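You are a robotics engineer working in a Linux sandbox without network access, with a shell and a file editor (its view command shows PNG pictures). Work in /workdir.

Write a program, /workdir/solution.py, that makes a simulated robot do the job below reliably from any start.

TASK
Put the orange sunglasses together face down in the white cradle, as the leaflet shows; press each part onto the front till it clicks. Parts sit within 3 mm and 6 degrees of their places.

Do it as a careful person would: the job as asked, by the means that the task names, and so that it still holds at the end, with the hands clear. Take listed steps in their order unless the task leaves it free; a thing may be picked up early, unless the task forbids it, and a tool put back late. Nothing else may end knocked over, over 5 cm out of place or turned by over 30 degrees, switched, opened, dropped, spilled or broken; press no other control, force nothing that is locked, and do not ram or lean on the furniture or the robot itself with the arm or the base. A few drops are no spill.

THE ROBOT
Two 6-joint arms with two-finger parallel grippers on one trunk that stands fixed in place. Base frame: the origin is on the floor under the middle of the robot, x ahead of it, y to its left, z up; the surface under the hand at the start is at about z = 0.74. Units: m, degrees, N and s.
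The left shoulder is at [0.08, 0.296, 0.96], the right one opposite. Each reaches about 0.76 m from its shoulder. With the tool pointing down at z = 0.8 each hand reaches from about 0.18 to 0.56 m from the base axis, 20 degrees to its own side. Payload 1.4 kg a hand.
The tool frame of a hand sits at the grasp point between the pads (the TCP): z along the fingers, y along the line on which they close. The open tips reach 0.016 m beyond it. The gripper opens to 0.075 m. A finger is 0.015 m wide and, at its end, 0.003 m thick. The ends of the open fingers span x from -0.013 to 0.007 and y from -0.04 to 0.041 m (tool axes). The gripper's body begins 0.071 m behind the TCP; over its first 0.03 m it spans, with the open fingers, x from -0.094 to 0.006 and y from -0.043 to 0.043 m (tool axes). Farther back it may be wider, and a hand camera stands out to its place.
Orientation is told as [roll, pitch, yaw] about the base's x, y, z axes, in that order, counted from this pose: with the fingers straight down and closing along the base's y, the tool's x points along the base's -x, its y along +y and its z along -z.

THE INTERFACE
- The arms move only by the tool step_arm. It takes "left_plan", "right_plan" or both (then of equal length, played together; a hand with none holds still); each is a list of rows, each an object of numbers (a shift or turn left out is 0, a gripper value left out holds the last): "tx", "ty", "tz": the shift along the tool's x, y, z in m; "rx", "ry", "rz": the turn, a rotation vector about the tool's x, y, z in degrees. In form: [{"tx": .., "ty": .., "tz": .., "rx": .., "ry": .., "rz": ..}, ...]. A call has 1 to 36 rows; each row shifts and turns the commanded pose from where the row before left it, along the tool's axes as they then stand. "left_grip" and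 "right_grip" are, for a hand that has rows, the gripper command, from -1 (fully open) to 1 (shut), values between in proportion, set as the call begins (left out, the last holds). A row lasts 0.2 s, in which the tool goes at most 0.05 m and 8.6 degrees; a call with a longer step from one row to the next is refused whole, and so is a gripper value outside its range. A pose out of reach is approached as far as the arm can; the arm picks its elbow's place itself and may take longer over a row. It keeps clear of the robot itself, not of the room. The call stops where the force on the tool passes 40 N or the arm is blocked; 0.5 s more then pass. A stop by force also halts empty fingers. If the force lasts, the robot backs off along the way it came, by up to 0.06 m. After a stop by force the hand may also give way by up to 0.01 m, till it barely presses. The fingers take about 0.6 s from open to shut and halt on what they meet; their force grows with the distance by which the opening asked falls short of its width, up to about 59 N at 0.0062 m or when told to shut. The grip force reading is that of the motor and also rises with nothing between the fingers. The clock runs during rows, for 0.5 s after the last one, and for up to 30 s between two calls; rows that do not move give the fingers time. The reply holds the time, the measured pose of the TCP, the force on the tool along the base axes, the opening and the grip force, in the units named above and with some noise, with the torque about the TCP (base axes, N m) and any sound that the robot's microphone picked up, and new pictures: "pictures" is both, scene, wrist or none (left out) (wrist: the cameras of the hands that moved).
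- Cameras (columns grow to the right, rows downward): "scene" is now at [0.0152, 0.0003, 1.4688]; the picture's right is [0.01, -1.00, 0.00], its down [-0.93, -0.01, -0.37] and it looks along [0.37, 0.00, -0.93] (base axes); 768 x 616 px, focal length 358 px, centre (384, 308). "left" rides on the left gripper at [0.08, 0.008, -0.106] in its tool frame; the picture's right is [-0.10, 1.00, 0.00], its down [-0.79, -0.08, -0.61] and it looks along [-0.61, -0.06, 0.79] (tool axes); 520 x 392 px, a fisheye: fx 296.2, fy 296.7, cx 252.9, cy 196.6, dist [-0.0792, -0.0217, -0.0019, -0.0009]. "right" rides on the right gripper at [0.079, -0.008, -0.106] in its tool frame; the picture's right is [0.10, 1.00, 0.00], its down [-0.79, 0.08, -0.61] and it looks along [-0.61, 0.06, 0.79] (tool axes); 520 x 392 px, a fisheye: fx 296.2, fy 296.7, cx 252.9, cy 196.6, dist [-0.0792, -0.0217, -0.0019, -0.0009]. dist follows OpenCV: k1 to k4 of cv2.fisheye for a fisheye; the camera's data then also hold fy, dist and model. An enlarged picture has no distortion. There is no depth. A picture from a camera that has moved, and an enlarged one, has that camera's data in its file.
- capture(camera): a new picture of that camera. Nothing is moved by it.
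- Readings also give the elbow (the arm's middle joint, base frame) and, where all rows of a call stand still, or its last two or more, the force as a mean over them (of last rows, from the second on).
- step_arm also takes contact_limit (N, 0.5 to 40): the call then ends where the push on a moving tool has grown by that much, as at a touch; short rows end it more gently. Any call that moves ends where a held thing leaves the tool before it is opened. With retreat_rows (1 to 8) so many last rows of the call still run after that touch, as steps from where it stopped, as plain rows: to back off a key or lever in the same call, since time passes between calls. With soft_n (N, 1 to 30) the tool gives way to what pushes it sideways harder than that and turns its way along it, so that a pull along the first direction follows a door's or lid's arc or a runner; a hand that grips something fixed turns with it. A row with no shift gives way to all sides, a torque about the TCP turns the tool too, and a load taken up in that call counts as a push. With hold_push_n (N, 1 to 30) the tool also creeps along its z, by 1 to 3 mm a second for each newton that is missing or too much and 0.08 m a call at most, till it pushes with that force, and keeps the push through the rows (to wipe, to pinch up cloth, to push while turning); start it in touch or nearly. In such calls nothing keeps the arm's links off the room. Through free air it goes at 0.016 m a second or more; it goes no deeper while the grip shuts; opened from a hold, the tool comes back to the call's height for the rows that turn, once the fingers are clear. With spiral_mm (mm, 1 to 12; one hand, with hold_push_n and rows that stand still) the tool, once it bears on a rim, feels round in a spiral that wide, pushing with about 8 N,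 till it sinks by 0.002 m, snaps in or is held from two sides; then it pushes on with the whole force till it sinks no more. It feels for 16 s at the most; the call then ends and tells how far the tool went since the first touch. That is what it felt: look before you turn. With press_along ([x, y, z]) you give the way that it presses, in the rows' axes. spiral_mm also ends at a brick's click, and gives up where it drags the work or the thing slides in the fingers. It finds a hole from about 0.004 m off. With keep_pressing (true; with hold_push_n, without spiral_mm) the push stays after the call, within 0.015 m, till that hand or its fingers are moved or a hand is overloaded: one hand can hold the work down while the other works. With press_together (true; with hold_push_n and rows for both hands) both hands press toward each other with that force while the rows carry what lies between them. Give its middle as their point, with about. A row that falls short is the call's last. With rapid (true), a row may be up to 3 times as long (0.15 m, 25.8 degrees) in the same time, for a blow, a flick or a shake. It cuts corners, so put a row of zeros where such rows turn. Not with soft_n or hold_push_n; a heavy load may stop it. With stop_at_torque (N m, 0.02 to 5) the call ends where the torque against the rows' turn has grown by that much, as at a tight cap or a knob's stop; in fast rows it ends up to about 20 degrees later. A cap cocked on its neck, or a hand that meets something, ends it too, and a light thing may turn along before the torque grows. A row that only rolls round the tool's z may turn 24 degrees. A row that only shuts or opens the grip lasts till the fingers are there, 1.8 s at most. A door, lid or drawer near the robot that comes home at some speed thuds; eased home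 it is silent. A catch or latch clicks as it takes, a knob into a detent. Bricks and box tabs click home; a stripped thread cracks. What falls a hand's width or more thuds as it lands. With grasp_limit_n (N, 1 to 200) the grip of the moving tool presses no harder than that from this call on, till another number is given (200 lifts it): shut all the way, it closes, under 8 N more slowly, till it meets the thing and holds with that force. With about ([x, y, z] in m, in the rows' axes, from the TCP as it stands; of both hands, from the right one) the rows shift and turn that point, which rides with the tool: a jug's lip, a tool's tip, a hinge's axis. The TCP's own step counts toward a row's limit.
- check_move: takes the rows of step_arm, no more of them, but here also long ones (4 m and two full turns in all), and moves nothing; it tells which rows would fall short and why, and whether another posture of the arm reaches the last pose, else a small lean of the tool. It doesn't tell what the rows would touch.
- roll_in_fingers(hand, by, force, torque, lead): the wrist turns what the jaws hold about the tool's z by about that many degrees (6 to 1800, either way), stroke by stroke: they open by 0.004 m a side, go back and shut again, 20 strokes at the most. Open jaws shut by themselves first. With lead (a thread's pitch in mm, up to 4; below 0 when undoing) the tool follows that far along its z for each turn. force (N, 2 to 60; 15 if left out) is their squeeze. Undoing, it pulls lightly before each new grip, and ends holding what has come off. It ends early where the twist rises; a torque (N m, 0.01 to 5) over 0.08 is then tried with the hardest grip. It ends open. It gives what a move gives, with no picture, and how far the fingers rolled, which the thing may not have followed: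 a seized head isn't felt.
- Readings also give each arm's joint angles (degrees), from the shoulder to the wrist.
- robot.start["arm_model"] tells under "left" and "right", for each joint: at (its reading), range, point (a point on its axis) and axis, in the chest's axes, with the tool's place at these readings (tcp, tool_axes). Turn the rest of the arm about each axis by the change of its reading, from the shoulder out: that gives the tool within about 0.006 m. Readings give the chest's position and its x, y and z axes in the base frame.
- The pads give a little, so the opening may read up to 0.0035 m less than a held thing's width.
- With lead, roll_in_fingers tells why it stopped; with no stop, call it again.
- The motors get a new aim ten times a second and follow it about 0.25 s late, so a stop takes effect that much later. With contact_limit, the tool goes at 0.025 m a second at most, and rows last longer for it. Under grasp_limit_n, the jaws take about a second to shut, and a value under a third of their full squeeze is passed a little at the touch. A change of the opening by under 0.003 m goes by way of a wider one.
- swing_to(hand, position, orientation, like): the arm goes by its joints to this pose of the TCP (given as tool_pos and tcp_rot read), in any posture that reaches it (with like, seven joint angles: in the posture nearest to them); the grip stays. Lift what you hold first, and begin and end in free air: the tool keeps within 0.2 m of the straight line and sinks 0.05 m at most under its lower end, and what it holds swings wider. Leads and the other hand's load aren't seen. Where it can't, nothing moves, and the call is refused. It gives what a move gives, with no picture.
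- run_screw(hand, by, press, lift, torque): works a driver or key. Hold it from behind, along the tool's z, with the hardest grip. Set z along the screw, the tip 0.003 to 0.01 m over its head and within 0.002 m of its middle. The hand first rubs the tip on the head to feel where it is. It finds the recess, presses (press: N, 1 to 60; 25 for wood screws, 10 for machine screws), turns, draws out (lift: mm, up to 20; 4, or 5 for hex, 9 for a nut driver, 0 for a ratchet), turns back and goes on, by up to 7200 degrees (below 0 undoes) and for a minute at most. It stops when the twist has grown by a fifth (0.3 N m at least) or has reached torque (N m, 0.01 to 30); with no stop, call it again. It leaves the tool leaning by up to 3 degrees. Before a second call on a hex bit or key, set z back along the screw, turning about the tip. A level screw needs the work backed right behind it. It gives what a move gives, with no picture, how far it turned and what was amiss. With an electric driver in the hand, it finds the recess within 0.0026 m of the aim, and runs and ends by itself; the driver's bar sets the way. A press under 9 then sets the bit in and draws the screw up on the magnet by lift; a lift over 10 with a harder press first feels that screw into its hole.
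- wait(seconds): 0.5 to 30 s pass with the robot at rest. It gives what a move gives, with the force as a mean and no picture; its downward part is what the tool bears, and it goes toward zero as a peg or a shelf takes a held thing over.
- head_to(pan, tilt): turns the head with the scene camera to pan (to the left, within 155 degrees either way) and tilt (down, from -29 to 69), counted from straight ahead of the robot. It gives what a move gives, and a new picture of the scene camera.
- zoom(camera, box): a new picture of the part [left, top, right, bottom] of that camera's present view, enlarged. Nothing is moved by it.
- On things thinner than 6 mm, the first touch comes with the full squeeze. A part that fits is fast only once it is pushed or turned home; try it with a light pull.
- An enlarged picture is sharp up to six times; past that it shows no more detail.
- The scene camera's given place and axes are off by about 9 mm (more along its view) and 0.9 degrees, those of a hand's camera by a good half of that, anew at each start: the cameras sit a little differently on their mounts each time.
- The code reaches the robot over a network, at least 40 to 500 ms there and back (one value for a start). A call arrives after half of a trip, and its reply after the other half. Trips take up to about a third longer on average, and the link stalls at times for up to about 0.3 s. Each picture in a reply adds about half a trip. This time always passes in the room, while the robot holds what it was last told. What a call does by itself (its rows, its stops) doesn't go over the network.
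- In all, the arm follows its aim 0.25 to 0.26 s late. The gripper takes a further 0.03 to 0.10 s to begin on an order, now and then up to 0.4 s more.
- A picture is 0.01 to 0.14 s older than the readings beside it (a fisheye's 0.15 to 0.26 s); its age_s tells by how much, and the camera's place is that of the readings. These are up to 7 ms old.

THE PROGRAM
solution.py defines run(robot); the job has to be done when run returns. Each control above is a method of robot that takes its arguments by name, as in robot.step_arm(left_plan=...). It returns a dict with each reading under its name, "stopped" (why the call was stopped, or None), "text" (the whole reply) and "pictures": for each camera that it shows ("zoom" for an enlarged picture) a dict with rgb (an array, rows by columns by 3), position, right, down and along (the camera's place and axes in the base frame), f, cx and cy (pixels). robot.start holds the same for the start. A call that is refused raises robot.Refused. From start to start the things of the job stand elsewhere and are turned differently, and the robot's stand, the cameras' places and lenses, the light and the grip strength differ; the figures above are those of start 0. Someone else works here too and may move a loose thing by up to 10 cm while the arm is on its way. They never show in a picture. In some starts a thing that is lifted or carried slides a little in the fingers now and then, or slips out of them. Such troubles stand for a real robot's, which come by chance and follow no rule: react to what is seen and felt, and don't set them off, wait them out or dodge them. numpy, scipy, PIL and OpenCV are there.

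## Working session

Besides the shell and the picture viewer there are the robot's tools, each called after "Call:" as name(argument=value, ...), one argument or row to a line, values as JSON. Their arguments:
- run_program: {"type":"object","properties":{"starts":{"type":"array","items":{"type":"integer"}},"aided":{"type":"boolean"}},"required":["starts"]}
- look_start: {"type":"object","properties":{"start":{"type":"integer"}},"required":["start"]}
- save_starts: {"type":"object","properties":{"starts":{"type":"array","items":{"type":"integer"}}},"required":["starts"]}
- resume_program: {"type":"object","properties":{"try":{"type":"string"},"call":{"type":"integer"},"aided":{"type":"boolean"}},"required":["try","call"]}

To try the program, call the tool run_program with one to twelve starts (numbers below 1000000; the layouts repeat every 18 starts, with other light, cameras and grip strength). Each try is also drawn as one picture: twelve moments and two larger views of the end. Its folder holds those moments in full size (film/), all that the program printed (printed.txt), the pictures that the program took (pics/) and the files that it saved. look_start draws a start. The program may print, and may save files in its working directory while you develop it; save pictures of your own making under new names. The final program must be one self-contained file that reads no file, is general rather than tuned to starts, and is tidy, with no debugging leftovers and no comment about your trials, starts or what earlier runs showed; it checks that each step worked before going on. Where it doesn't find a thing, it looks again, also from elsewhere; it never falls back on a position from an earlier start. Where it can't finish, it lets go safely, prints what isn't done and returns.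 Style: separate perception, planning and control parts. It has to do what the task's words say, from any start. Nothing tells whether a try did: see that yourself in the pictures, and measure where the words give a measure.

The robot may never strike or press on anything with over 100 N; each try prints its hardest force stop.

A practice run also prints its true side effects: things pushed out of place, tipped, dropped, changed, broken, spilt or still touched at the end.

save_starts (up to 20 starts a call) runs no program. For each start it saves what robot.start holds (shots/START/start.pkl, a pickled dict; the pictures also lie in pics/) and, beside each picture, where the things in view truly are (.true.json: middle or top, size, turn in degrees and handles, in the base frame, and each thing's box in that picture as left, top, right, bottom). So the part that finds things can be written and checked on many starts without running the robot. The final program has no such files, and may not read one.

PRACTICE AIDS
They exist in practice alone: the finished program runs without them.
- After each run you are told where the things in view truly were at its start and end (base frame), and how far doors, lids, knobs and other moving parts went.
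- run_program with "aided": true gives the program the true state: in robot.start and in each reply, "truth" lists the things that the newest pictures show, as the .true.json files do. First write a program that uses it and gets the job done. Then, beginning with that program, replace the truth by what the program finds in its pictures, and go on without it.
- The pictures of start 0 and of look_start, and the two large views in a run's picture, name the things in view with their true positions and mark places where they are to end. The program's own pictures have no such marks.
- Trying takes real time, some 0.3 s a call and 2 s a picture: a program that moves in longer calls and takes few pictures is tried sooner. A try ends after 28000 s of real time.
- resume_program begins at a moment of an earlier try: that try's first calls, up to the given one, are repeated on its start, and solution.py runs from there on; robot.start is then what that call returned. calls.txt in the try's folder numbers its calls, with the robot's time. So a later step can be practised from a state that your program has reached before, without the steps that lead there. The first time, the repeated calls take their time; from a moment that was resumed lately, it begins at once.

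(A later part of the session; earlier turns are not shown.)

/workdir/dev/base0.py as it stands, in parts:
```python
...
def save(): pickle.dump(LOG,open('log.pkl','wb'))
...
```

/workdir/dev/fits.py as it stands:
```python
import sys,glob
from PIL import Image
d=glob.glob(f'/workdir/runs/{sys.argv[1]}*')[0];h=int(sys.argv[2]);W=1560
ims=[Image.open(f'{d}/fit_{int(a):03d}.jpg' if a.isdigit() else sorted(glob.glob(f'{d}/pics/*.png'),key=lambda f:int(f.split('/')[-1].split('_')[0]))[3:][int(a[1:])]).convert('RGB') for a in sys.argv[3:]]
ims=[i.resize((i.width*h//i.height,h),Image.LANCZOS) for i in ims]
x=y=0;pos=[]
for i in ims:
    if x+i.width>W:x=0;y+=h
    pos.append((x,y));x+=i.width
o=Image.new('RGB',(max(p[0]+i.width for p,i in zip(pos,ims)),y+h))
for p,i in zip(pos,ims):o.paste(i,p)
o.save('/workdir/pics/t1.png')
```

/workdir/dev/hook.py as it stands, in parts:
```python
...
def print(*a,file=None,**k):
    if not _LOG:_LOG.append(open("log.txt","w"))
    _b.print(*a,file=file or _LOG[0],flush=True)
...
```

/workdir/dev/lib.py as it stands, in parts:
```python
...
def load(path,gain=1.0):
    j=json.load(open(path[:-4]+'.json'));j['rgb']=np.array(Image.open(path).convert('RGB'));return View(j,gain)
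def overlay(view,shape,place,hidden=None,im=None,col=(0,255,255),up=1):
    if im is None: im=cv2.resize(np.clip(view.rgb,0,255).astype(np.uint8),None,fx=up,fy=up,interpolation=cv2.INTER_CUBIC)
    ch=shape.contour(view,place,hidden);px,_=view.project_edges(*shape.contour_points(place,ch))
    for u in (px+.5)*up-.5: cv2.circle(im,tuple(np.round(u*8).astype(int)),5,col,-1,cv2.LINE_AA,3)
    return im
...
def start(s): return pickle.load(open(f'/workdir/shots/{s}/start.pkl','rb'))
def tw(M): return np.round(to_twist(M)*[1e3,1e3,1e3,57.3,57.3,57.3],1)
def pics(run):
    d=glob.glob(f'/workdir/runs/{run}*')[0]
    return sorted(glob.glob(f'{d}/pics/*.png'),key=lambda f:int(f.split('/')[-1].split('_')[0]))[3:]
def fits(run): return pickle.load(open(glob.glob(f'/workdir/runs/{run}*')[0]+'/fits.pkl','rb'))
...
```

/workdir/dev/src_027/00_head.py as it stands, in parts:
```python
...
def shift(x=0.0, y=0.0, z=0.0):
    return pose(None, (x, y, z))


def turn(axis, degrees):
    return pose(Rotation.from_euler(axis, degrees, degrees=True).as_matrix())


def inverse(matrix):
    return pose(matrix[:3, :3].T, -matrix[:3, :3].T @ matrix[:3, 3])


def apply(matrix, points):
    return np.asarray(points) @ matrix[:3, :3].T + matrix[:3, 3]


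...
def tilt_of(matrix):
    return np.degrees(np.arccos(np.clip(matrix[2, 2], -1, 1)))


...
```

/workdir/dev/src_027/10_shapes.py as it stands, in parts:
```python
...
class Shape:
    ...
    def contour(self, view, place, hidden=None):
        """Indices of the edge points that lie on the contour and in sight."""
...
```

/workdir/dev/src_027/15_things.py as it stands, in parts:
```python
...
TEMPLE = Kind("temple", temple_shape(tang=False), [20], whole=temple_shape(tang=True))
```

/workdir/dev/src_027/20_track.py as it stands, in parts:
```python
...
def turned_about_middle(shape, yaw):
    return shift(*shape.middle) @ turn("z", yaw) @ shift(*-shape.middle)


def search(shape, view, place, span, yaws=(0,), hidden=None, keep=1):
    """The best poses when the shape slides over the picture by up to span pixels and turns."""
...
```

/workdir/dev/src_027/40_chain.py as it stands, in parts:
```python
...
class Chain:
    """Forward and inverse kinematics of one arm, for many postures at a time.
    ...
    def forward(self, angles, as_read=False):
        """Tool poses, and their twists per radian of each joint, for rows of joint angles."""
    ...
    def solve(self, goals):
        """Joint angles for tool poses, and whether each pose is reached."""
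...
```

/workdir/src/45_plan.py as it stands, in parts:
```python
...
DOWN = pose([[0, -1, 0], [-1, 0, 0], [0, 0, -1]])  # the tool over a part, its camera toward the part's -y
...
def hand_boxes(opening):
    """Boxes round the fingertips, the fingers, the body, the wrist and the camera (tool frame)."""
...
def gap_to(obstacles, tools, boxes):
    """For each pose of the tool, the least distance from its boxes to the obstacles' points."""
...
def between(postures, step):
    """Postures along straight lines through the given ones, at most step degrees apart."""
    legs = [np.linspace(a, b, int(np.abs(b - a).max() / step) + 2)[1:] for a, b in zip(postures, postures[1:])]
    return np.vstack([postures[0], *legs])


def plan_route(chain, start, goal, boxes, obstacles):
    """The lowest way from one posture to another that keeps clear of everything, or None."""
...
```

View /workdir/pics/t1.png

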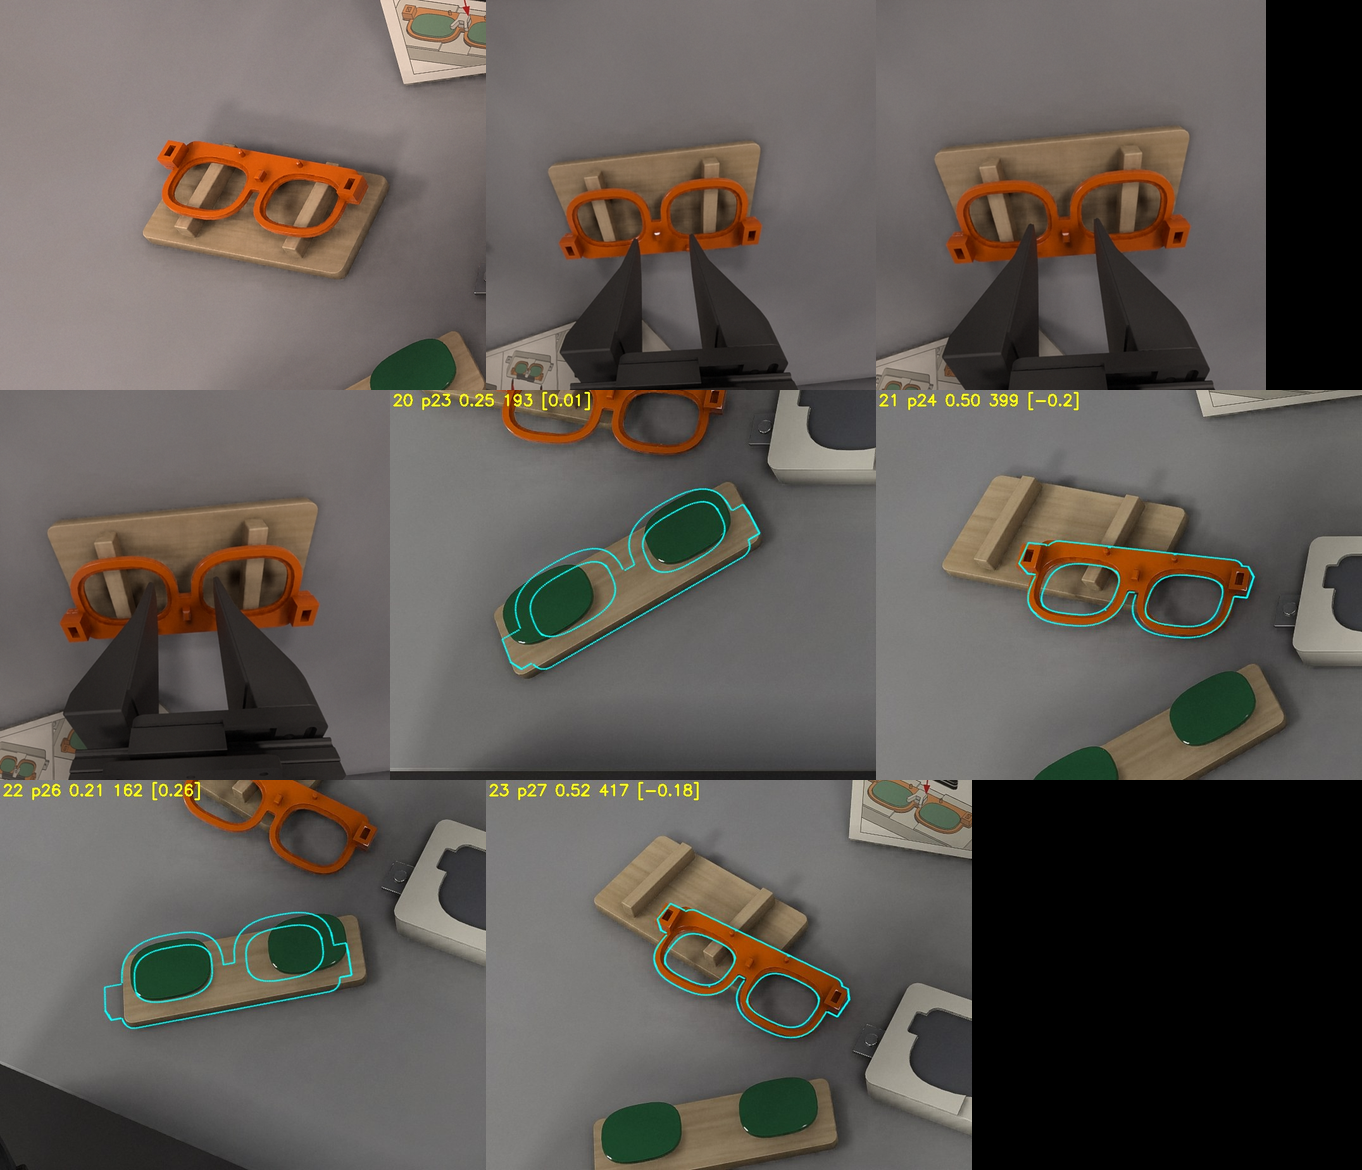

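```bash
cd /workdir && sed -n '/== right temple/,$p' runs/029_start31/log.txt | cut -c1-200 | head -48; python3 dev/fits.py 029_start31 390 326 327 328 330 331 364 365 366; grep -n "^12[5-9] \|^13[0-2] " runs/029_start31/trace.txt | cut -c1-200
```

```text
[361 f326 p153] == right temple right lean 15 heading 0 cost 10 False
[363 f328 p154] locate 0.18 54 (437.2,-220.6,760.0 yaw -111.4 tilt 0.1)
[363 f328 p154] TROUBLE the temple is not where it was
[369 f329 p156] found ['(447.5,-218.2,760.0 yaw -111.3 tilt 0.0)']
[369 f329 p156] == right temple right lean 15 heading 0 cost 10 False
[371 f331 p157] locate 0.19 57 (434.8,-220.3,760.0 yaw -111.4 tilt 0.1)
[371 f331 p157] TROUBLE the temple is not where it was
[381 f336 p163] found []
[387 f341 p169] found []
[389 f342 p171] found ['(450.9,-218.9,760.0 yaw -111.4 tilt 0.0)']
[389 f342 p171] == right temple right lean 15 heading 0 cost 20 False
[391 f344 p172] locate 0.18 54 (437.6,-220.3,760.0 yaw -111.3 tilt 0.0)
[391 f344 p172] TROUBLE the temple is not where it was
[397 f345 p174] found ['(445.6,-216.5,760.0 yaw -113.9 tilt 0.0)']
[397 f345 p174] == right temple right lean 15 heading 0 cost 30 False
[399 f347 p175] locate 0.19 55 (439.3,-219.2,760.1 yaw -114.1 tilt 0.1)
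[399 f347 p175] TROUBLE the temple is not where it was
[409 f352 p181] found ['(480.1,74.1,760.0 yaw -88.1 tilt 0.0)']
[409 f352 p181] == right temple left lean 35 heading 0 cost 27 False
[411 f354 p182] locate 0.91 267 (465.1,76.6,776.2 yaw -89.7 tilt 0.2)
[411 f354 p182] seen [ -2.1  -1.6 -61.1  -1.    0.6  -1.2]
[414 f356 p183] locate 0.93 275 (462.5,76.8,776.2 yaw -90.3 tilt 0.2)
[414 f356 p183] seen [ -1.5  -0.9 -83.   -0.2  -0.2  -0.5]
[416 f358 p184] locate 0.87 216 (464.4,76.1,776.2 yaw -90.9 tilt 0.3)
[416 f358 p184] seen [ 2.9  1.9 -1.6 -0.7  0.5 -0.6]
[418 f360 p185] locate 0.95 236 (481.3,74.7,776.2 yaw -91.1 tilt 0.3)
[418 f360 p185] seen [ 13.1   1.6 -10.1   0.   -0.1  -0.1]
[420 f362 p186] locate 0.85 215 (480.6,74.7,776.2 yaw -91.1 tilt 0.3)
[420 f362 p186] seen [-1.1 -1.4 -0.1 -0.   0.2 -0. ]
[423 f363 p187] load 0.93 0.9 0.0037 [ 0.8  0.  -0.1 -0.   0.1 -0.1] [ 0.8 -1.4 -1.1  0.1  0.1 -0.1]
[425 f364 p188] load 0.92 0.1 0.0037 [-0.   0.   0.1  0.   0.  -0.1] [ 0.8 -1.4 -1.1  0.1  0.1 -0.1]
[426 f371 p189] note unseen
[428 f372 p190] load 0.92 0.0 0.0037 [ 0.   0.   0.  -0.  -0.  -0.1] [ 0.8 -1.4 -1.   0.1  0.1 -0.2]
[429 f379 p191] note unseen
[431 f380 p192] load 0.94 0.3 0.0037 [ 0.1  0.  -0.3  0.  -0.  -0.1] [ 0.8 -1.4 -1.4  0.1  0.1 -0.2]
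[432 f387 p193] note unseen
[434 f388 p194] load 0.89 0.0 0.0037 [-0.   0.   0.   0.   0.  -0.1] [ 0.8 -1.3 -1.4  0.1  0.1 -0.3]
[435 f395 p195] note unseen
[437 f396 p196] load 0.87 0.0 0.0037 [ 0.  0.  0.  0.  0. -0.] [ 0.8 -1.3 -1.3  0.1  0.1 -0.3]
[438 f403 p197] note unseen
[440 f404 p198] load 0.9 0.1 0.0037 [ 0.  0.  0.  0. -0. -0.] [ 0.8 -1.3 -1.3  0.1  0.1 -0.4]
[441 f411 p199] note unseen
[443 f412 p200] load 0.88 0.0 0.0037 [-0.  0. -0.  0.  0. -0.] [ 0.8 -1.3 -1.3  0.1  0.1 -0.4]
[444 f419 p201] note unseen
[446 f420 p202] load 0.87 0.0 0.0037 [ 0.  0.  0.  0. -0. -0.] [ 0.8 -1.3 -1.3  0.1  0.  -0.5]
[447 f427 p203] note unseen
[449 f428 p204] load 0.87 0.1 0.0037 [ 0.   0.   0.1  0.   0.  -0. ] [ 0.9 -1.3 -1.2  0.1  0.  -0.5]
[450 f435 p205] note unseen
69:125 step_arm left {'left_plan': 16} t 248.3 [0.3015, 0.1199, 0.7808] [0.5, 0.1, 2.5] 0.053 0.0 None []
70:127 step_arm left {'left_plan': 8, 'grasp_limit_n': 40, 'left_grip': 1.0} t 251.1 [0.301, 0.119, 0.781] [-1.1, 1.3, 3.5] 0.0396 34.7 None []
71:128 step_arm left {'left_plan': 6} t 252.9 [0.3009, 0.1198, 0.8054] [1.0, 0.5, -2.7] 0.0396 33.7 None []
72:130 step_arm left {'left_plan': 36} t 254.6 [0.3061, 0.1144, 0.8108] [2.8, -0.9, -1.4] 0.0143 0.2 stopped in row 4 (left hand): the held thing left the tool; the commanded pose is now the measured 
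73:131 step_arm left {'left_plan': 2} t 255.6 [0.3074, 0.1142, 0.8112] [0.8, -1.4, -0.6] 0.0009 0.1 None []
74:132 step_arm left {'left_plan': 4, 'left_grip': -0.4} t 257.4 [0.3076, 0.1143, 0.8113] [0.3, -1.1, -1.6] 0.0526 0.1 None []
```

View /workdir/pics/t1.png

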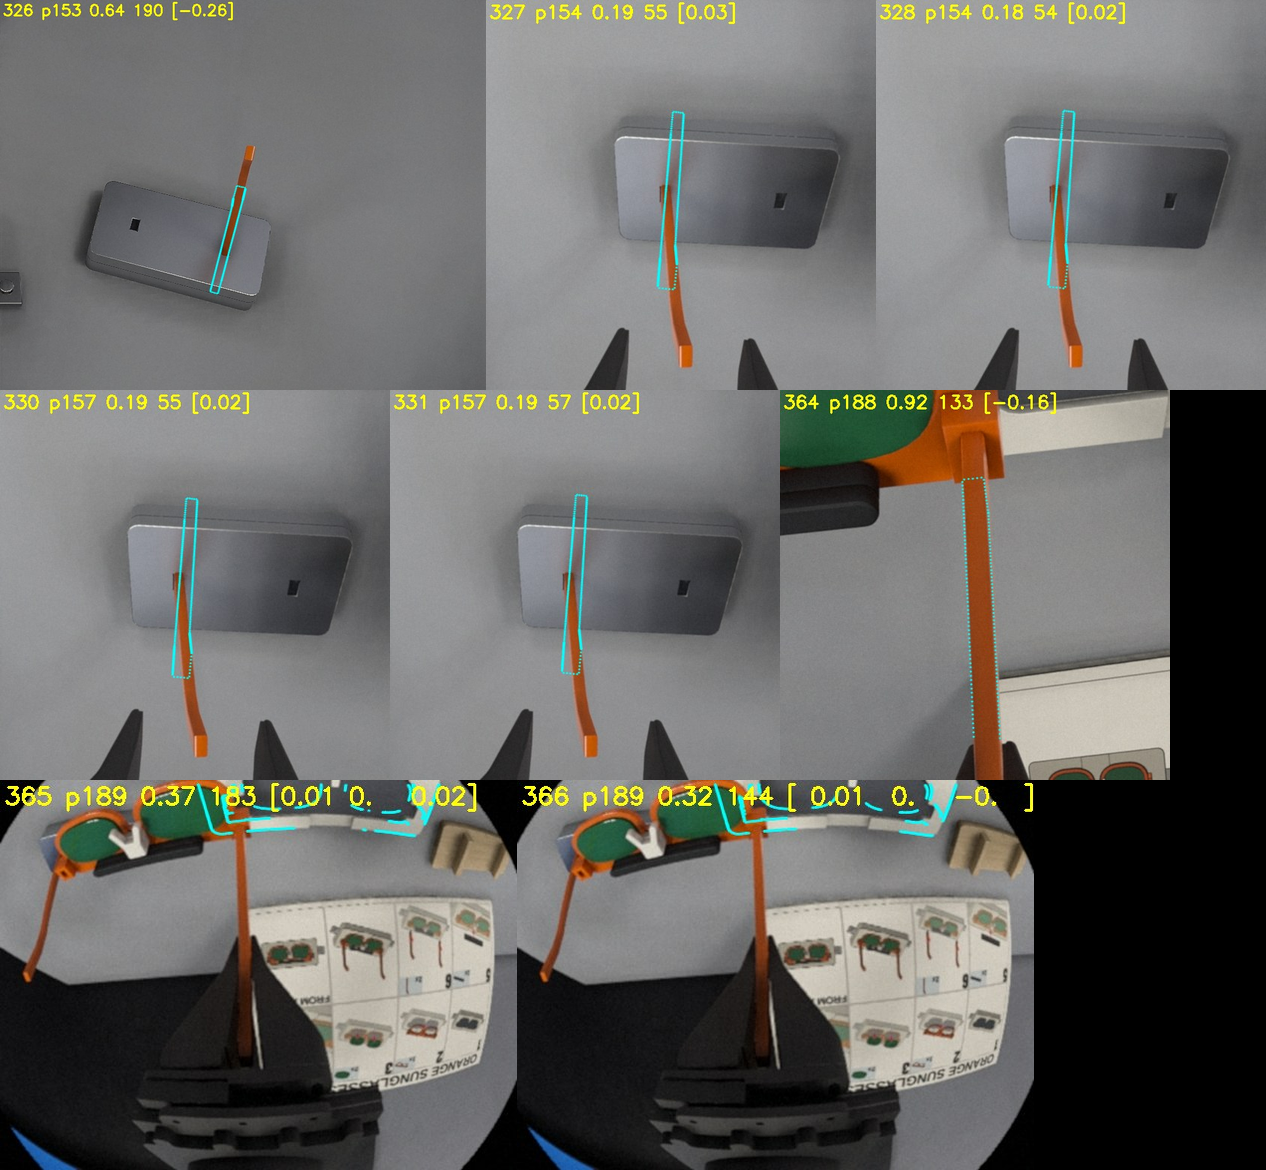

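```bash
cd /workdir && cat > dev/t22.py <<'EOF'
exec(open('/workdir/dev/lib.py').read())
run='029_start31';F=fits(run);P=pics(run)
ims=[]
for i in (326,329,332,333,342,345):
    f=F[i];v=load(P[int(f['tags'][0][1:])],f['gain'][0])
    g=f['prior'];print(i,f['support'],tw(inverse(g)@f['place']),v.size,v.focal)
    im=overlay(v,TEMPLE.shape,g,col=(255,255,0));im=overlay(v,TEMPLE.shape,f['place'],im=im)
    span=0.025*v.focal/np.linalg.norm(g[:3,3])
    for c in search(TEMPLE.shape,v,g,span,np.arange(0,360,7.5),keep=3): print('   ',tw(inverse(g)@c))
    ims.append(cv2.resize(im,None,fx=.65,fy=.65,interpolation=cv2.INTER_AREA))
Image.fromarray(np.vstack([np.hstack(ims[:3]),np.hstack(ims[3:])])).save('pics/t1.png')
EOF
python3 dev/t22.py; python3 dev/fits.py 029_start34 616 p$(grep -m1 "found \[\]" runs/029_start34/log.txt | sed -E 's/.* p([0-9]+)\].*/\1/') ; cp pics/t1.png pics/t2.png;  python3 dev/t22.py >/dev/null; sed -n '/finger/,$p' runs/029_start34/log.txt | tail -32 | head -8
```

```text
326 0.6440677966101694 [  5.6  -1.  -24.7   3.2  -4.8  88.1] (768, 616) 2087.2
    [ 24.1 -10.2 -10.2   0.6  -1.2 -74.9]
    [ 25.6 -11.  -11.    0.8  -1.2 -82.5]
    [ 12.3  -8.1 -14.   -1.1  -1.3  67.5]
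329 0.6440677966101694 [  6.2  -1.  -25.    3.2  -4.8  88. ] (768, 616) 2087.2
    [ 24.1 -10.2 -10.2   0.6  -1.2 -74.9]
    [ 25.6 -11.  -11.    0.8  -1.2 -82.5]
    [ 10.2  -8.  -12.7  -1.   -1.2  67.5]
332 0.5491525423728814 [ 15.   -1.3 -18.3   3.5   4.5 -87.8] (768, 616) 2087.2
    [ 25.6 -10.  -11.5   0.7  -1.3 -74.9]
    [ 15.2  -7.9 -16.5  -1.3  -1.5  74.9]
    [ 26.  -10.3 -11.5   0.8  -1.2 -82.5]
333 0.19583333333333333 [ -2.7  -2.   -4.6  -0.    0.  120. ] (768, 616) 2087.2
    [-3.700e+00 -1.000e-01 -4.200e+00  2.000e-01 -1.300e+00  1.199e+02]
    [ 4.000e-01 -1.200e+00 -5.000e+00 -1.000e-01 -1.500e+00  1.274e+02]
    [ 2.500e+00 -2.100e+00 -1.700e+00  1.000e-01  1.100e+00 -1.203e+02]
342 0.6508474576271186 [  5.3  -0.7 -24.8   3.5  -4.7  88.8] (768, 616) 2087.2
    [ 24.9  -9.9 -10.3   0.6  -1.2 -75. ]
    [ 25.8 -10.8 -10.6   0.8  -1.2 -82.5]
    [ 11.   -8.1 -12.8  -1.1  -1.2  75. ]
345 0.6576271186440678 [  5.2  -0.1 -27.7   3.7  -4.8  89.9] (768, 616) 2087.2
    [ 25.8  -9.  -11.5   0.7  -1.2 -75. ]
    [ 26.  -10.2 -11.5   0.8  -1.2 -82.5]
    [ 12.2  -8.  -14.6  -1.2  -1.3  75. ]
[129 f99 p58] finger 0.8 [0.4, 0.3, 5.6] 1
[137 f104 p64] found []
[143 f109 p70] found []
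[149 f114 p76] found []
[155 f119 p82] found []
[161 f124 p88] found []
[161 f124 p88] TROUBLE no nose pad is to be seen
[167 f129 p94] found []
```

View /workdir/pics/t1.png

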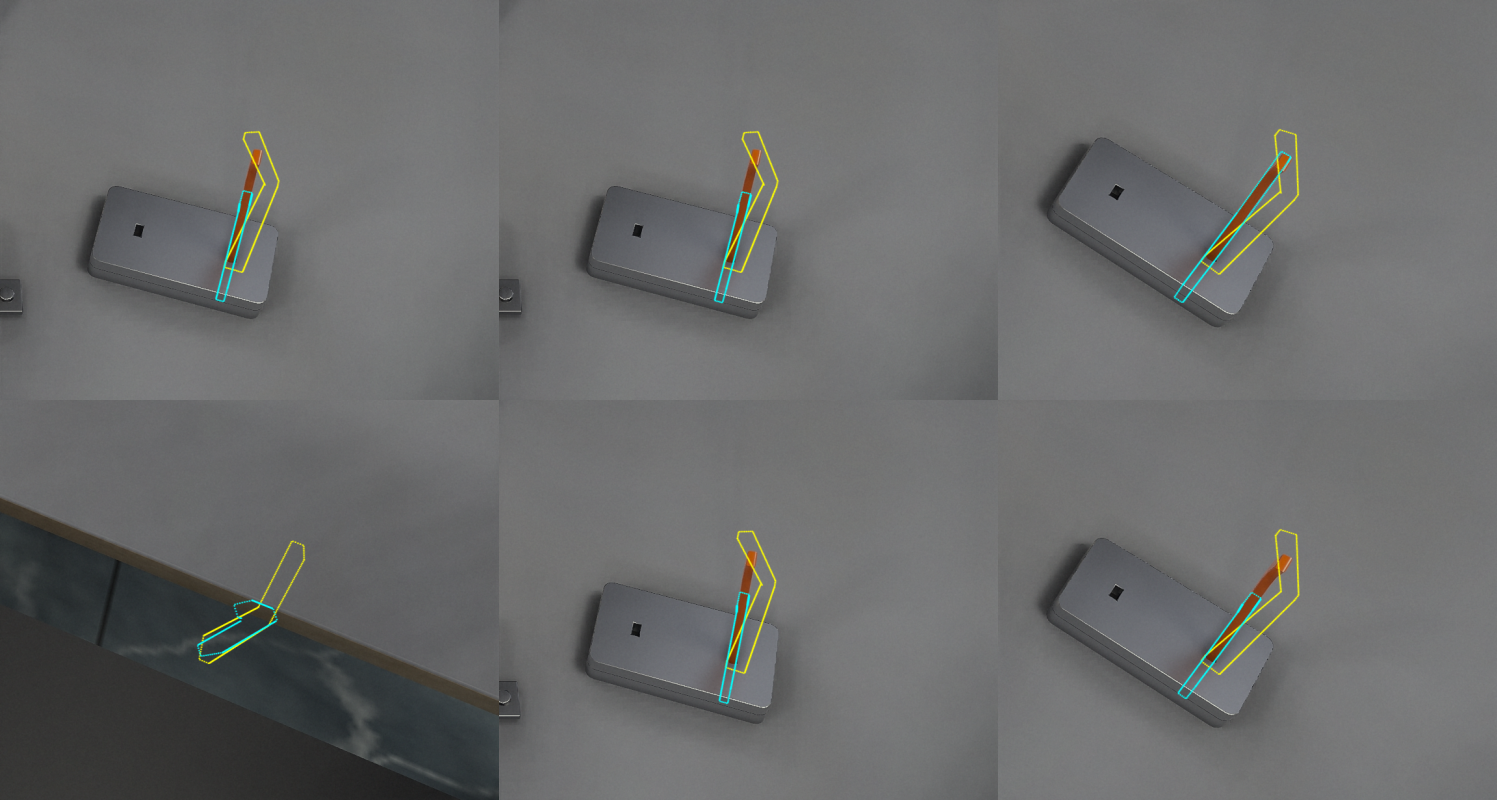

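```bash
cd /workdir && python3 - <<'EOF'
import subprocess
subprocess.run('python3 dev/fits.py 029_start34 400 p59 100 101 102 103 104; cp pics/t1.png pics/t2.png',shell=True)
EOF
```

```text
(no output)
```

View /workdir/pics/t2.png

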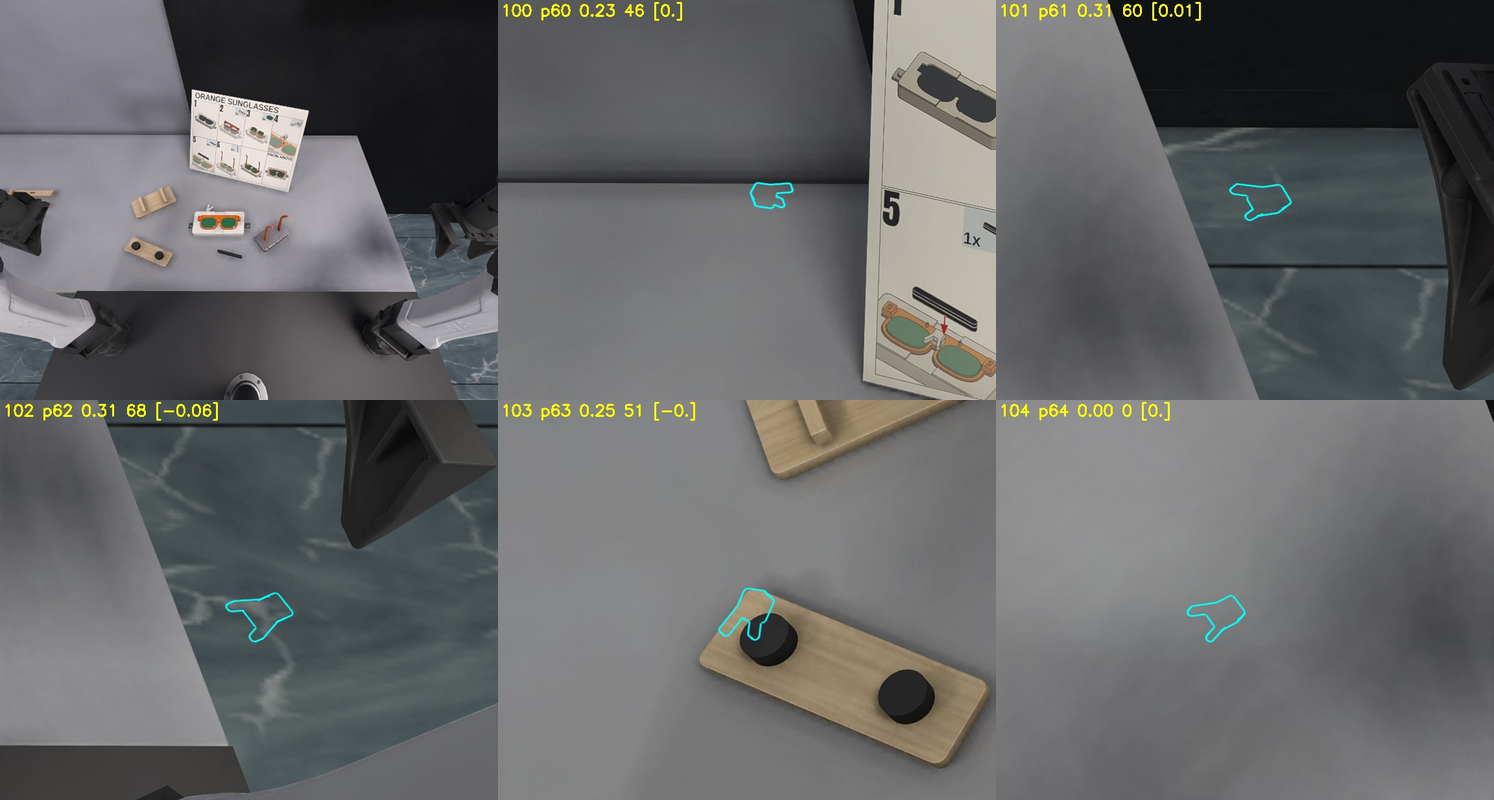

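```bash
cd /workdir && cat > dev/t22.py <<'EOF'
exec(open('/workdir/dev/lib.py').read())
run='029_start31';F=fits(run);P=pics(run)
f=F[326];v=load(P[int(f['tags'][0][1:])],f['gain'][0]);g=f['prior'];ims=[]
span=0.025*v.focal/np.linalg.norm(g[:3,3])
for yaw in (75,82.5,90,97.5,-75):
    c=search(TEMPLE.shape,v,g,span,[yaw])[0]
    t=g@turned_about_middle(TEMPLE.shape,yaw)
    im=overlay(v,TEMPLE.shape,t,col=(255,255,0),up=2);im=overlay(v,TEMPLE.shape,c,im=im,up=2)
    ims.append(im[380:960,600:900]);print(len(TEMPLE.shape.contour(v,t)))
Image.fromarray(np.hstack(ims)).save('pics/t1.png')
EOF
python3 dev/t22.py
```

```text
295
295
295
295
295
```

View /workdir/pics/t1.png

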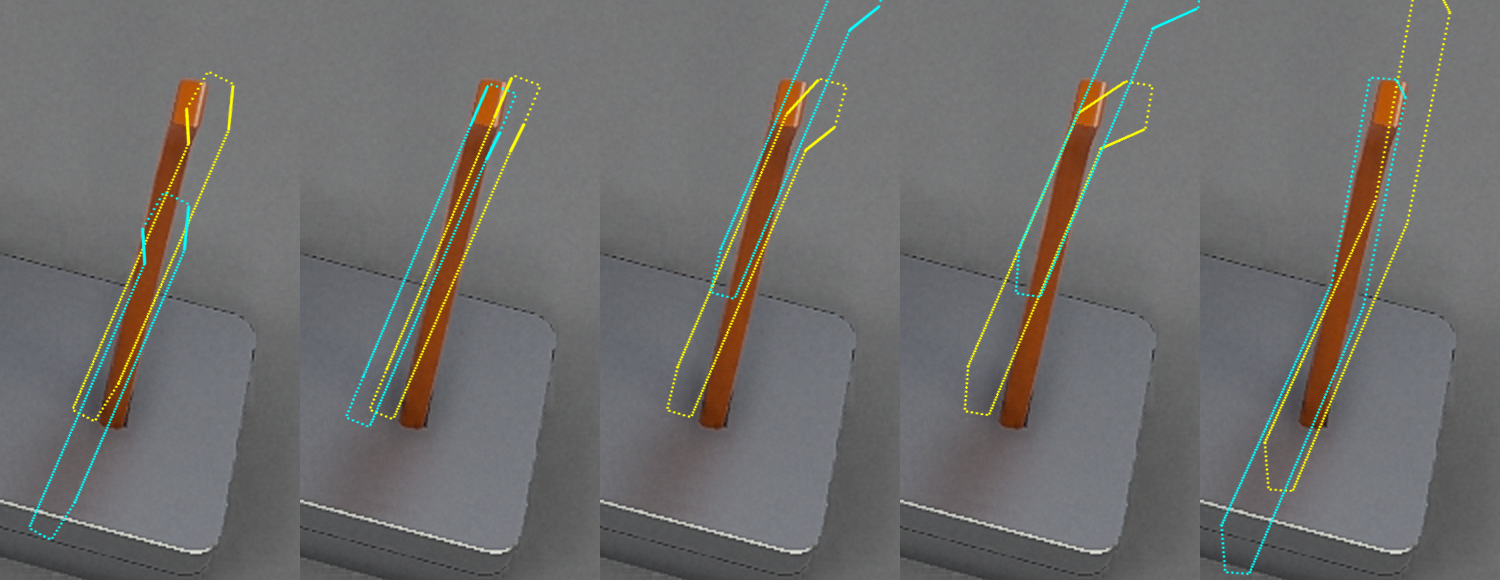

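```bash
cd /workdir && sed -n '/check/,/== right temple/p' runs/029_start31/log.txt | cut -c1-170 | head -18; grep "^32[89] \|^33[0-9] \|^34[0-2] " runs/029_start31/trace.txt | cut -c1-200;  python3 dev/fits.py 029_start31 380 p135 p136 p137 p138 p139 p140 p141 p142
```

```text
[312 f277 p132] check [-0.1  1.3  0.4] True
[318 f277 p132] land 2.8 [-1.3, -0.4, 5.2]
[323 f285 p134] check [-0.2  1.2  0.4] True
[327 f287 p137] found ['(495.0,-179.7,760.0 yaw -109.5 tilt 0.0)', '(486.4,-238.3,760.0 yaw -102.5 tilt 0.0)']
[327 f287 p137] == left temple right lean 35 heading 0 cost 24 False
[329 f289 p138] locate 0.73 211 (497.2,-182.8,759.4 yaw -109.3 tilt 0.2)
[329 f289 p138] seen [  2.4  -1.6 -85.9   0.6   0.6  -0.3]
[332 f291 p139] locate 0.75 217 (497.0,-184.1,759.5 yaw -108.3 tilt 0.3)
[332 f291 p139] seen [  1.1   1.3 -85.3   0.7   0.1   0.7]
[334 f293 p140] locate 0.77 195 (496.7,-184.1,759.4 yaw -107.8 tilt 0.3)
[334 f293 p140] seen [0.4 0.3 1.  0.4 0.3 0.4]
[337 f294 p141] load 0.99 0.5 0.0042 [-0.2  0.  -0.5 -0.   0.2  0.1] [-0.2 -0.   0.5  0.3  0.2  0.1]
[339 f295 p142] load 0.99 0.0 0.0042 [-0.   0.   0.  -0.   0.   0.1] [-0.2 -0.   0.6  0.3  0.2  0.2]
[342 f303 p144] look [ 0.1  3.7 14.9  0.5 -0.4 -1.4] 0.94 [ 1.   2.5 -0.4  0.3 -0.2 -0.6] 1.0 0.92 [-0.9 -0.3  0.3] 1.5 
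[344 f307 p145] look [ 0.5  0.5 13.2  0.2 -0.1 -0. ] 0.97 [-0.   0.8 -0.1  0.1 -0.  -0.2] 1.0 0.94 [-0.9 -0.3  0.3] 0.8 
[345 f307 p145] land 3.3 [-0.4, 2.3, 9.3]
[346 f308 p146] load 0.81 0.2 0.0042 [ 0.3  0.   0.  -0.  -0.3  0.1] [ 0.1 -0.   0.6  0.3 -0.1  0.2]
[347 f312 p147] look [ 0.   1.3 10.2  0.4 -0.5  0.6] 0.96 [ 0.6  0.5 -1.6 -0.  -0.  -0.2] 1.0 0.93 [-1.  -0.3  0.3] 9.3 TOUCH
328 step_arm right {'right_plan': 27, 'right_grip': 0.18} t 674.8 [0.447, -0.1677, 0.9099] [-3.2, -1.6, -0.4] 0.0306 0.1 None []
330 step_arm right {'right_plan': 12} t 678.1 [0.453, -0.1687, 0.9126] [-0.8, 0.0, 2.5] 0.0306 0.1 None []
331 step_arm right {'right_plan': 12} t 681.2 [0.449, -0.1675, 0.9103] [-1.5, -0.6, 1.6] 0.0306 0.0 None []
333 step_arm right {'right_plan': 18} t 685.6 [0.4964, -0.1848, 0.8401] [-4.3, -1.2, 0.8] 0.0306 0.1 None []
335 step_arm right {'right_plan': 8, 'grasp_limit_n': 55, 'right_grip': 1.0} t 688.5 [0.4967, -0.1844, 0.8402] [-2.6, 0.1, 1.7] 0.0042 57.5 None []
336 step_arm right {'right_plan': 6} t 690.3 [0.497, -0.1822, 0.8642] [0.4, 0.2, -3.2] 0.0042 57.1 None []
338 step_arm right {'right_plan': 17} t 694.5 [0.4648, 0.0709, 0.8887] [-4.4, -6.0, -0.5] 0.0042 57.2 None []
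341 step_arm right {'right_plan': 13} t 698.5 [0.4361, 0.0779, 0.8589] [-2.5, -2.7, 1.5] 0.0042 57.0 None []
```

View /workdir/pics/t1.png

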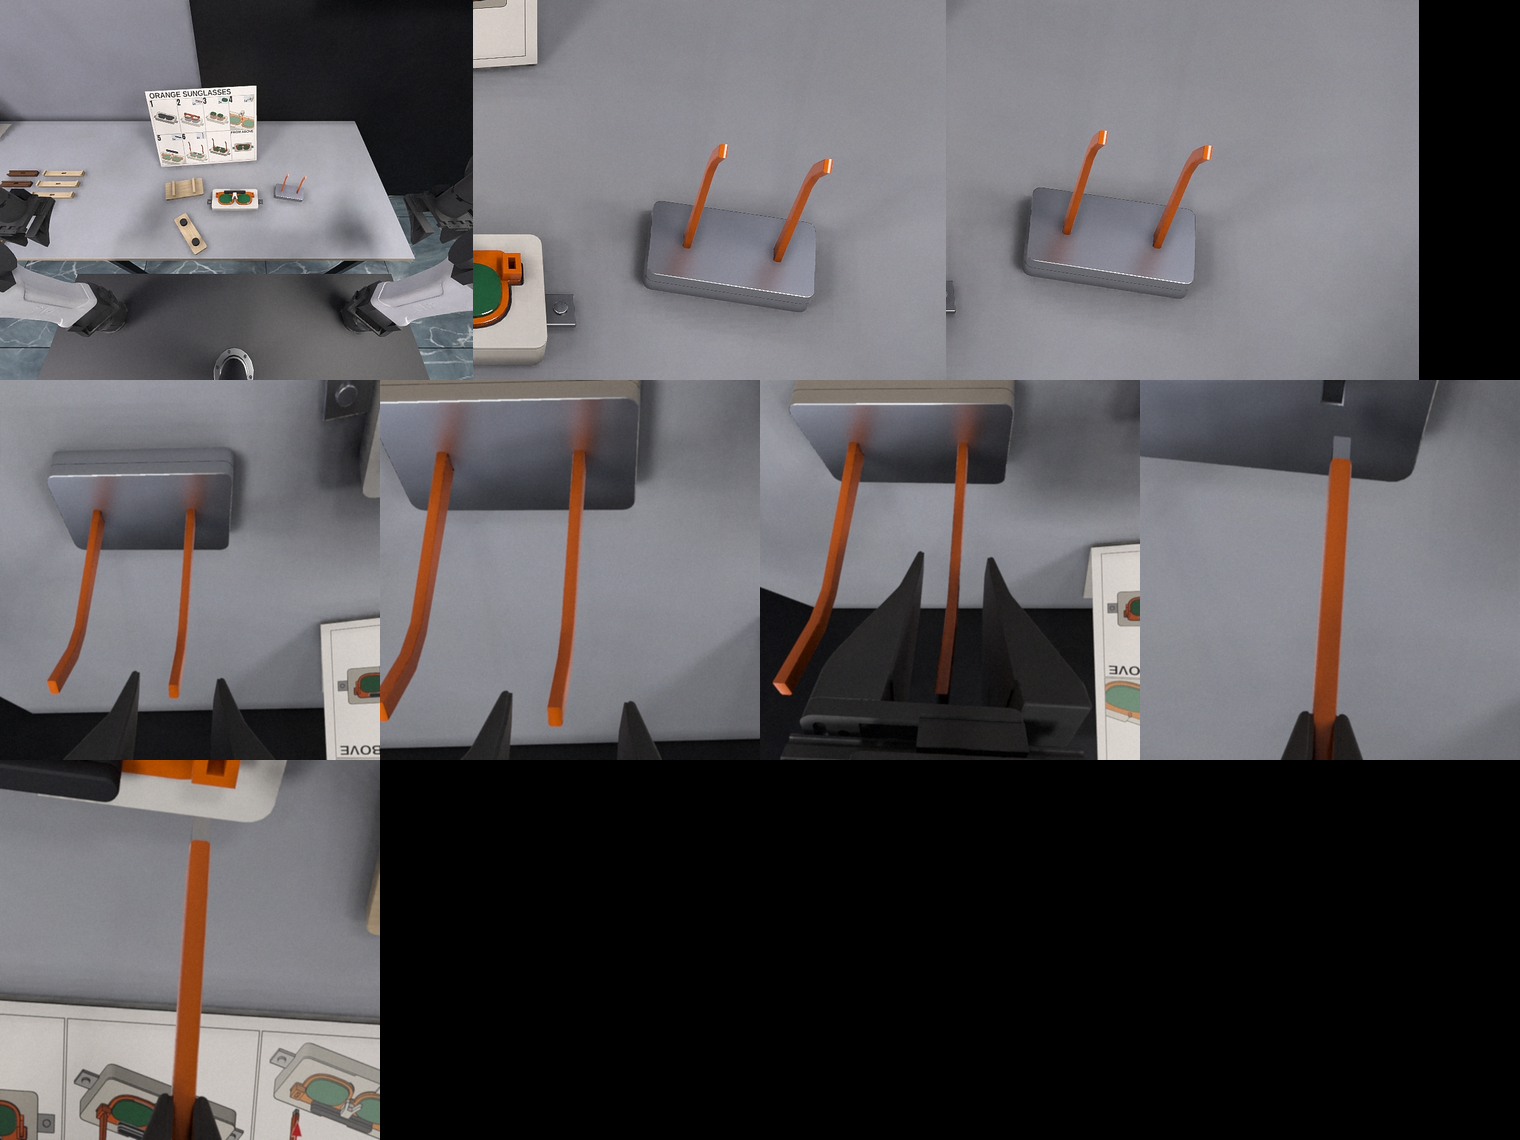

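```bash
cd /workdir && grep "^35[0-9] \|^36[0-2] " runs/029_start31/trace.txt | cut -c1-200;  python3 dev/fits.py 029_start31 380 p143 p151 p152; grep -n "338\|359\|358\|357" runs/029_start31/calls.txt | head
```

```text
350 step_arm right {'right_plan': 12} t 709.9 [0.4644, 0.0709, 0.8742] [0.0, 0.2, 1.2] 0.0042 56.7 None []
352 step_arm right {'right_plan': 11} t 713.2 [0.468, 0.0711, 0.8692] [0.4, -0.4, 1.3] 0.0042 56.9 None []
354 step_arm right {'right_plan': 6} t 715.6 [0.4676, 0.071, 0.8609] [0.7, 0.5, 1.6] 0.0042 56.9 None []
356 step_arm right {'right_plan': 4} t 717.5 [0.4676, 0.0715, 0.8569] [-4.9, -3.9, 1.3] 0.0042 56.4 None ['heard: snap']
357 step_arm right {'right_plan': 4, 'right_grip': 0.36} t 719.3 [0.4669, 0.0719, 0.8565] [-4.4, -4.5, 0.6] 0.0242 0.1 None []
358 step_arm right {'right_plan': 13} t 722.5 [0.4202, 0.0755, 0.923] [-0.1, -1.7, -2.7] 0.0242 0.1 None []
359 step_arm right {'right_plan': 31} t 729.4 [0.21, -0.4982, 0.9626] [-1.9, 1.8, -1.4] 0.0242 0.0 None []
362 step_arm right {'right_plan': 25, 'right_grip': 0.18} t 736.8 [0.4293, -0.2117, 0.9276] [-0.6, -0.4, -0.1] 0.0312 0.0 None []
180:180 358.9 s step_arm
338:338 694.5 s step_arm
357:357 719.3 s step_arm
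358:358 722.5 s step_arm
359:359 729.4 s step_arm
```

View /workdir/pics/t1.png

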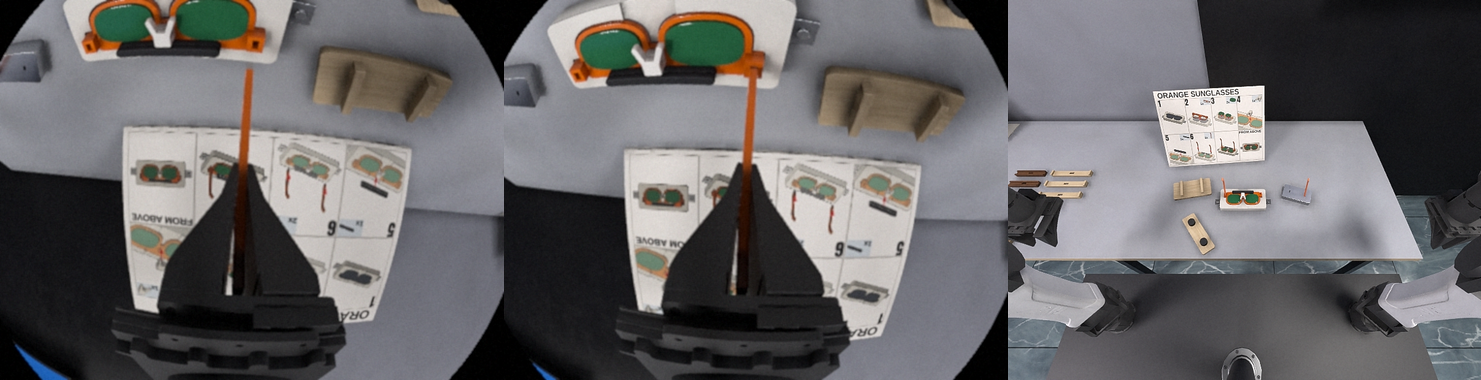

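```bash
cd /workdir && cat > dev/t23.py <<'EOF'
exec(open('/workdir/dev/lib.py').read())
ch=Chain(start(13),'right')
park=ch.solve(shift(0.22,-0.5,0.96)@turn('z',-90)@DOWN)[0][0]
T2=shift(0.4864,-0.2383,0.76)@turn('z',-102.5);T1=shift(0.477,0.075,0.7762)@turn('z',-90)
obs=np.vstack([apply(T,TEMPLE.shape.points[::20]) for T in (T1,T2)])
a=ch.solve(shift(0.4202,0.0755,0.923)@turn('z',-90)@DOWN@turn('y',-35))[0][0]
def show(a,b,boxes,obs):
    r=plan_route(ch,a,b,boxes,obs);print(np.round(r))
    tools=ch.forward(between(r,3.5))[0]
    g=gap_to(apply(T2,TEMPLE.shape.points),tools,boxes)
    for t,x in zip(tools,g):
        if x<0.06:print(np.round(t[:3,3],3),round(tilt_of(t)),round(x*1e3))
show(a,park,hand_boxes(0.024),obs)
a=ch.solve(shift(0.497,-0.1822,0.8642)@turn('z',-107.8)@DOWN@turn('y',-35))[0][0]
b=ch.solve(shift(0.4648,0.0709,0.8887)@turn('z',-90)@DOWN@turn('y',-35))[0][0]
show(a,b,hand_boxes(0.004),apply(T2,TEMPLE.shape.points[::20]))
EOF
python3 dev/t23.py; sed -n '/== nose pad/,+6p' runs/029_start29/log.txt | cut -c1-150
```

```text
[[ 51.  43.  61.  52. 117.  46.]
 [ 51.  41.  61.  54. 117.  46.]
 [-44.   1. 106.  73.  90. -44.]
 [-44.   3. 106.  71.  90. -44.]]
[ 0.468 -0.189  0.955] 156 57
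[ 0.464 -0.216  0.957] 157 52
[ 0.459 -0.243  0.958] 159 50
[ 0.452 -0.268  0.96 ] 160 57
[[ 20.  27. 102.  22. 110.  32.]
 [ 47.  50.  56.  48. 115.  41.]]
[ 0.497 -0.182  0.864] 145 29
[ 0.501 -0.163  0.867] 145 48
[153 f120 p67] == nose pad left lean 15 heading 180 cost 25 (342.4,-47.2,740.0 yaw 120.0 tilt 0.0)
[155 f121 p68] locate 0.78 190 (548.0,130.2,740.0 yaw 40.0 tilt 0.1)
[155 f121 p68] seen [ -4.6  19.8 -49.1  -0.9  -0.1  -3.4]
[157 f122 p69] locate 0.0 1 (554.6,127.8,740.0 yaw 40.2 tilt 0.0)
[157 f122 p69] TROUBLE the nose pad is not where it was
[163 f123 p71] found ['(488.6,83.7,740.0 yaw 11.7 tilt 0.0)']
[163 f123 p71] == nose pad left lean 5 heading 180 cost 20 (342.4,-47.2,740.0 yaw 120.0 tilt 0.0)
[186 f129 p77] == nose pad left lean 0 heading 0 cost 0 False
[189 f130 p78] locate 0.78 173 (343.9,-47.0,740.0 yaw 118.7 tilt 0.1)
[189 f130 p78] seen [ -0.7  -1.  -50.3  -0.2  -0.   -1.9]
[191 f131 p79] locate 0.72 161 (345.5,-45.7,739.9 yaw 119.4 tilt 0.3)
[191 f131 p79] seen [ -2.3   1.9 -15.9   0.3   0.2   1. ]
[193 f131 p79] land 3.1 [0.4, -0.3, 9.0]
[193 f131 p79] sounded 2.1
```

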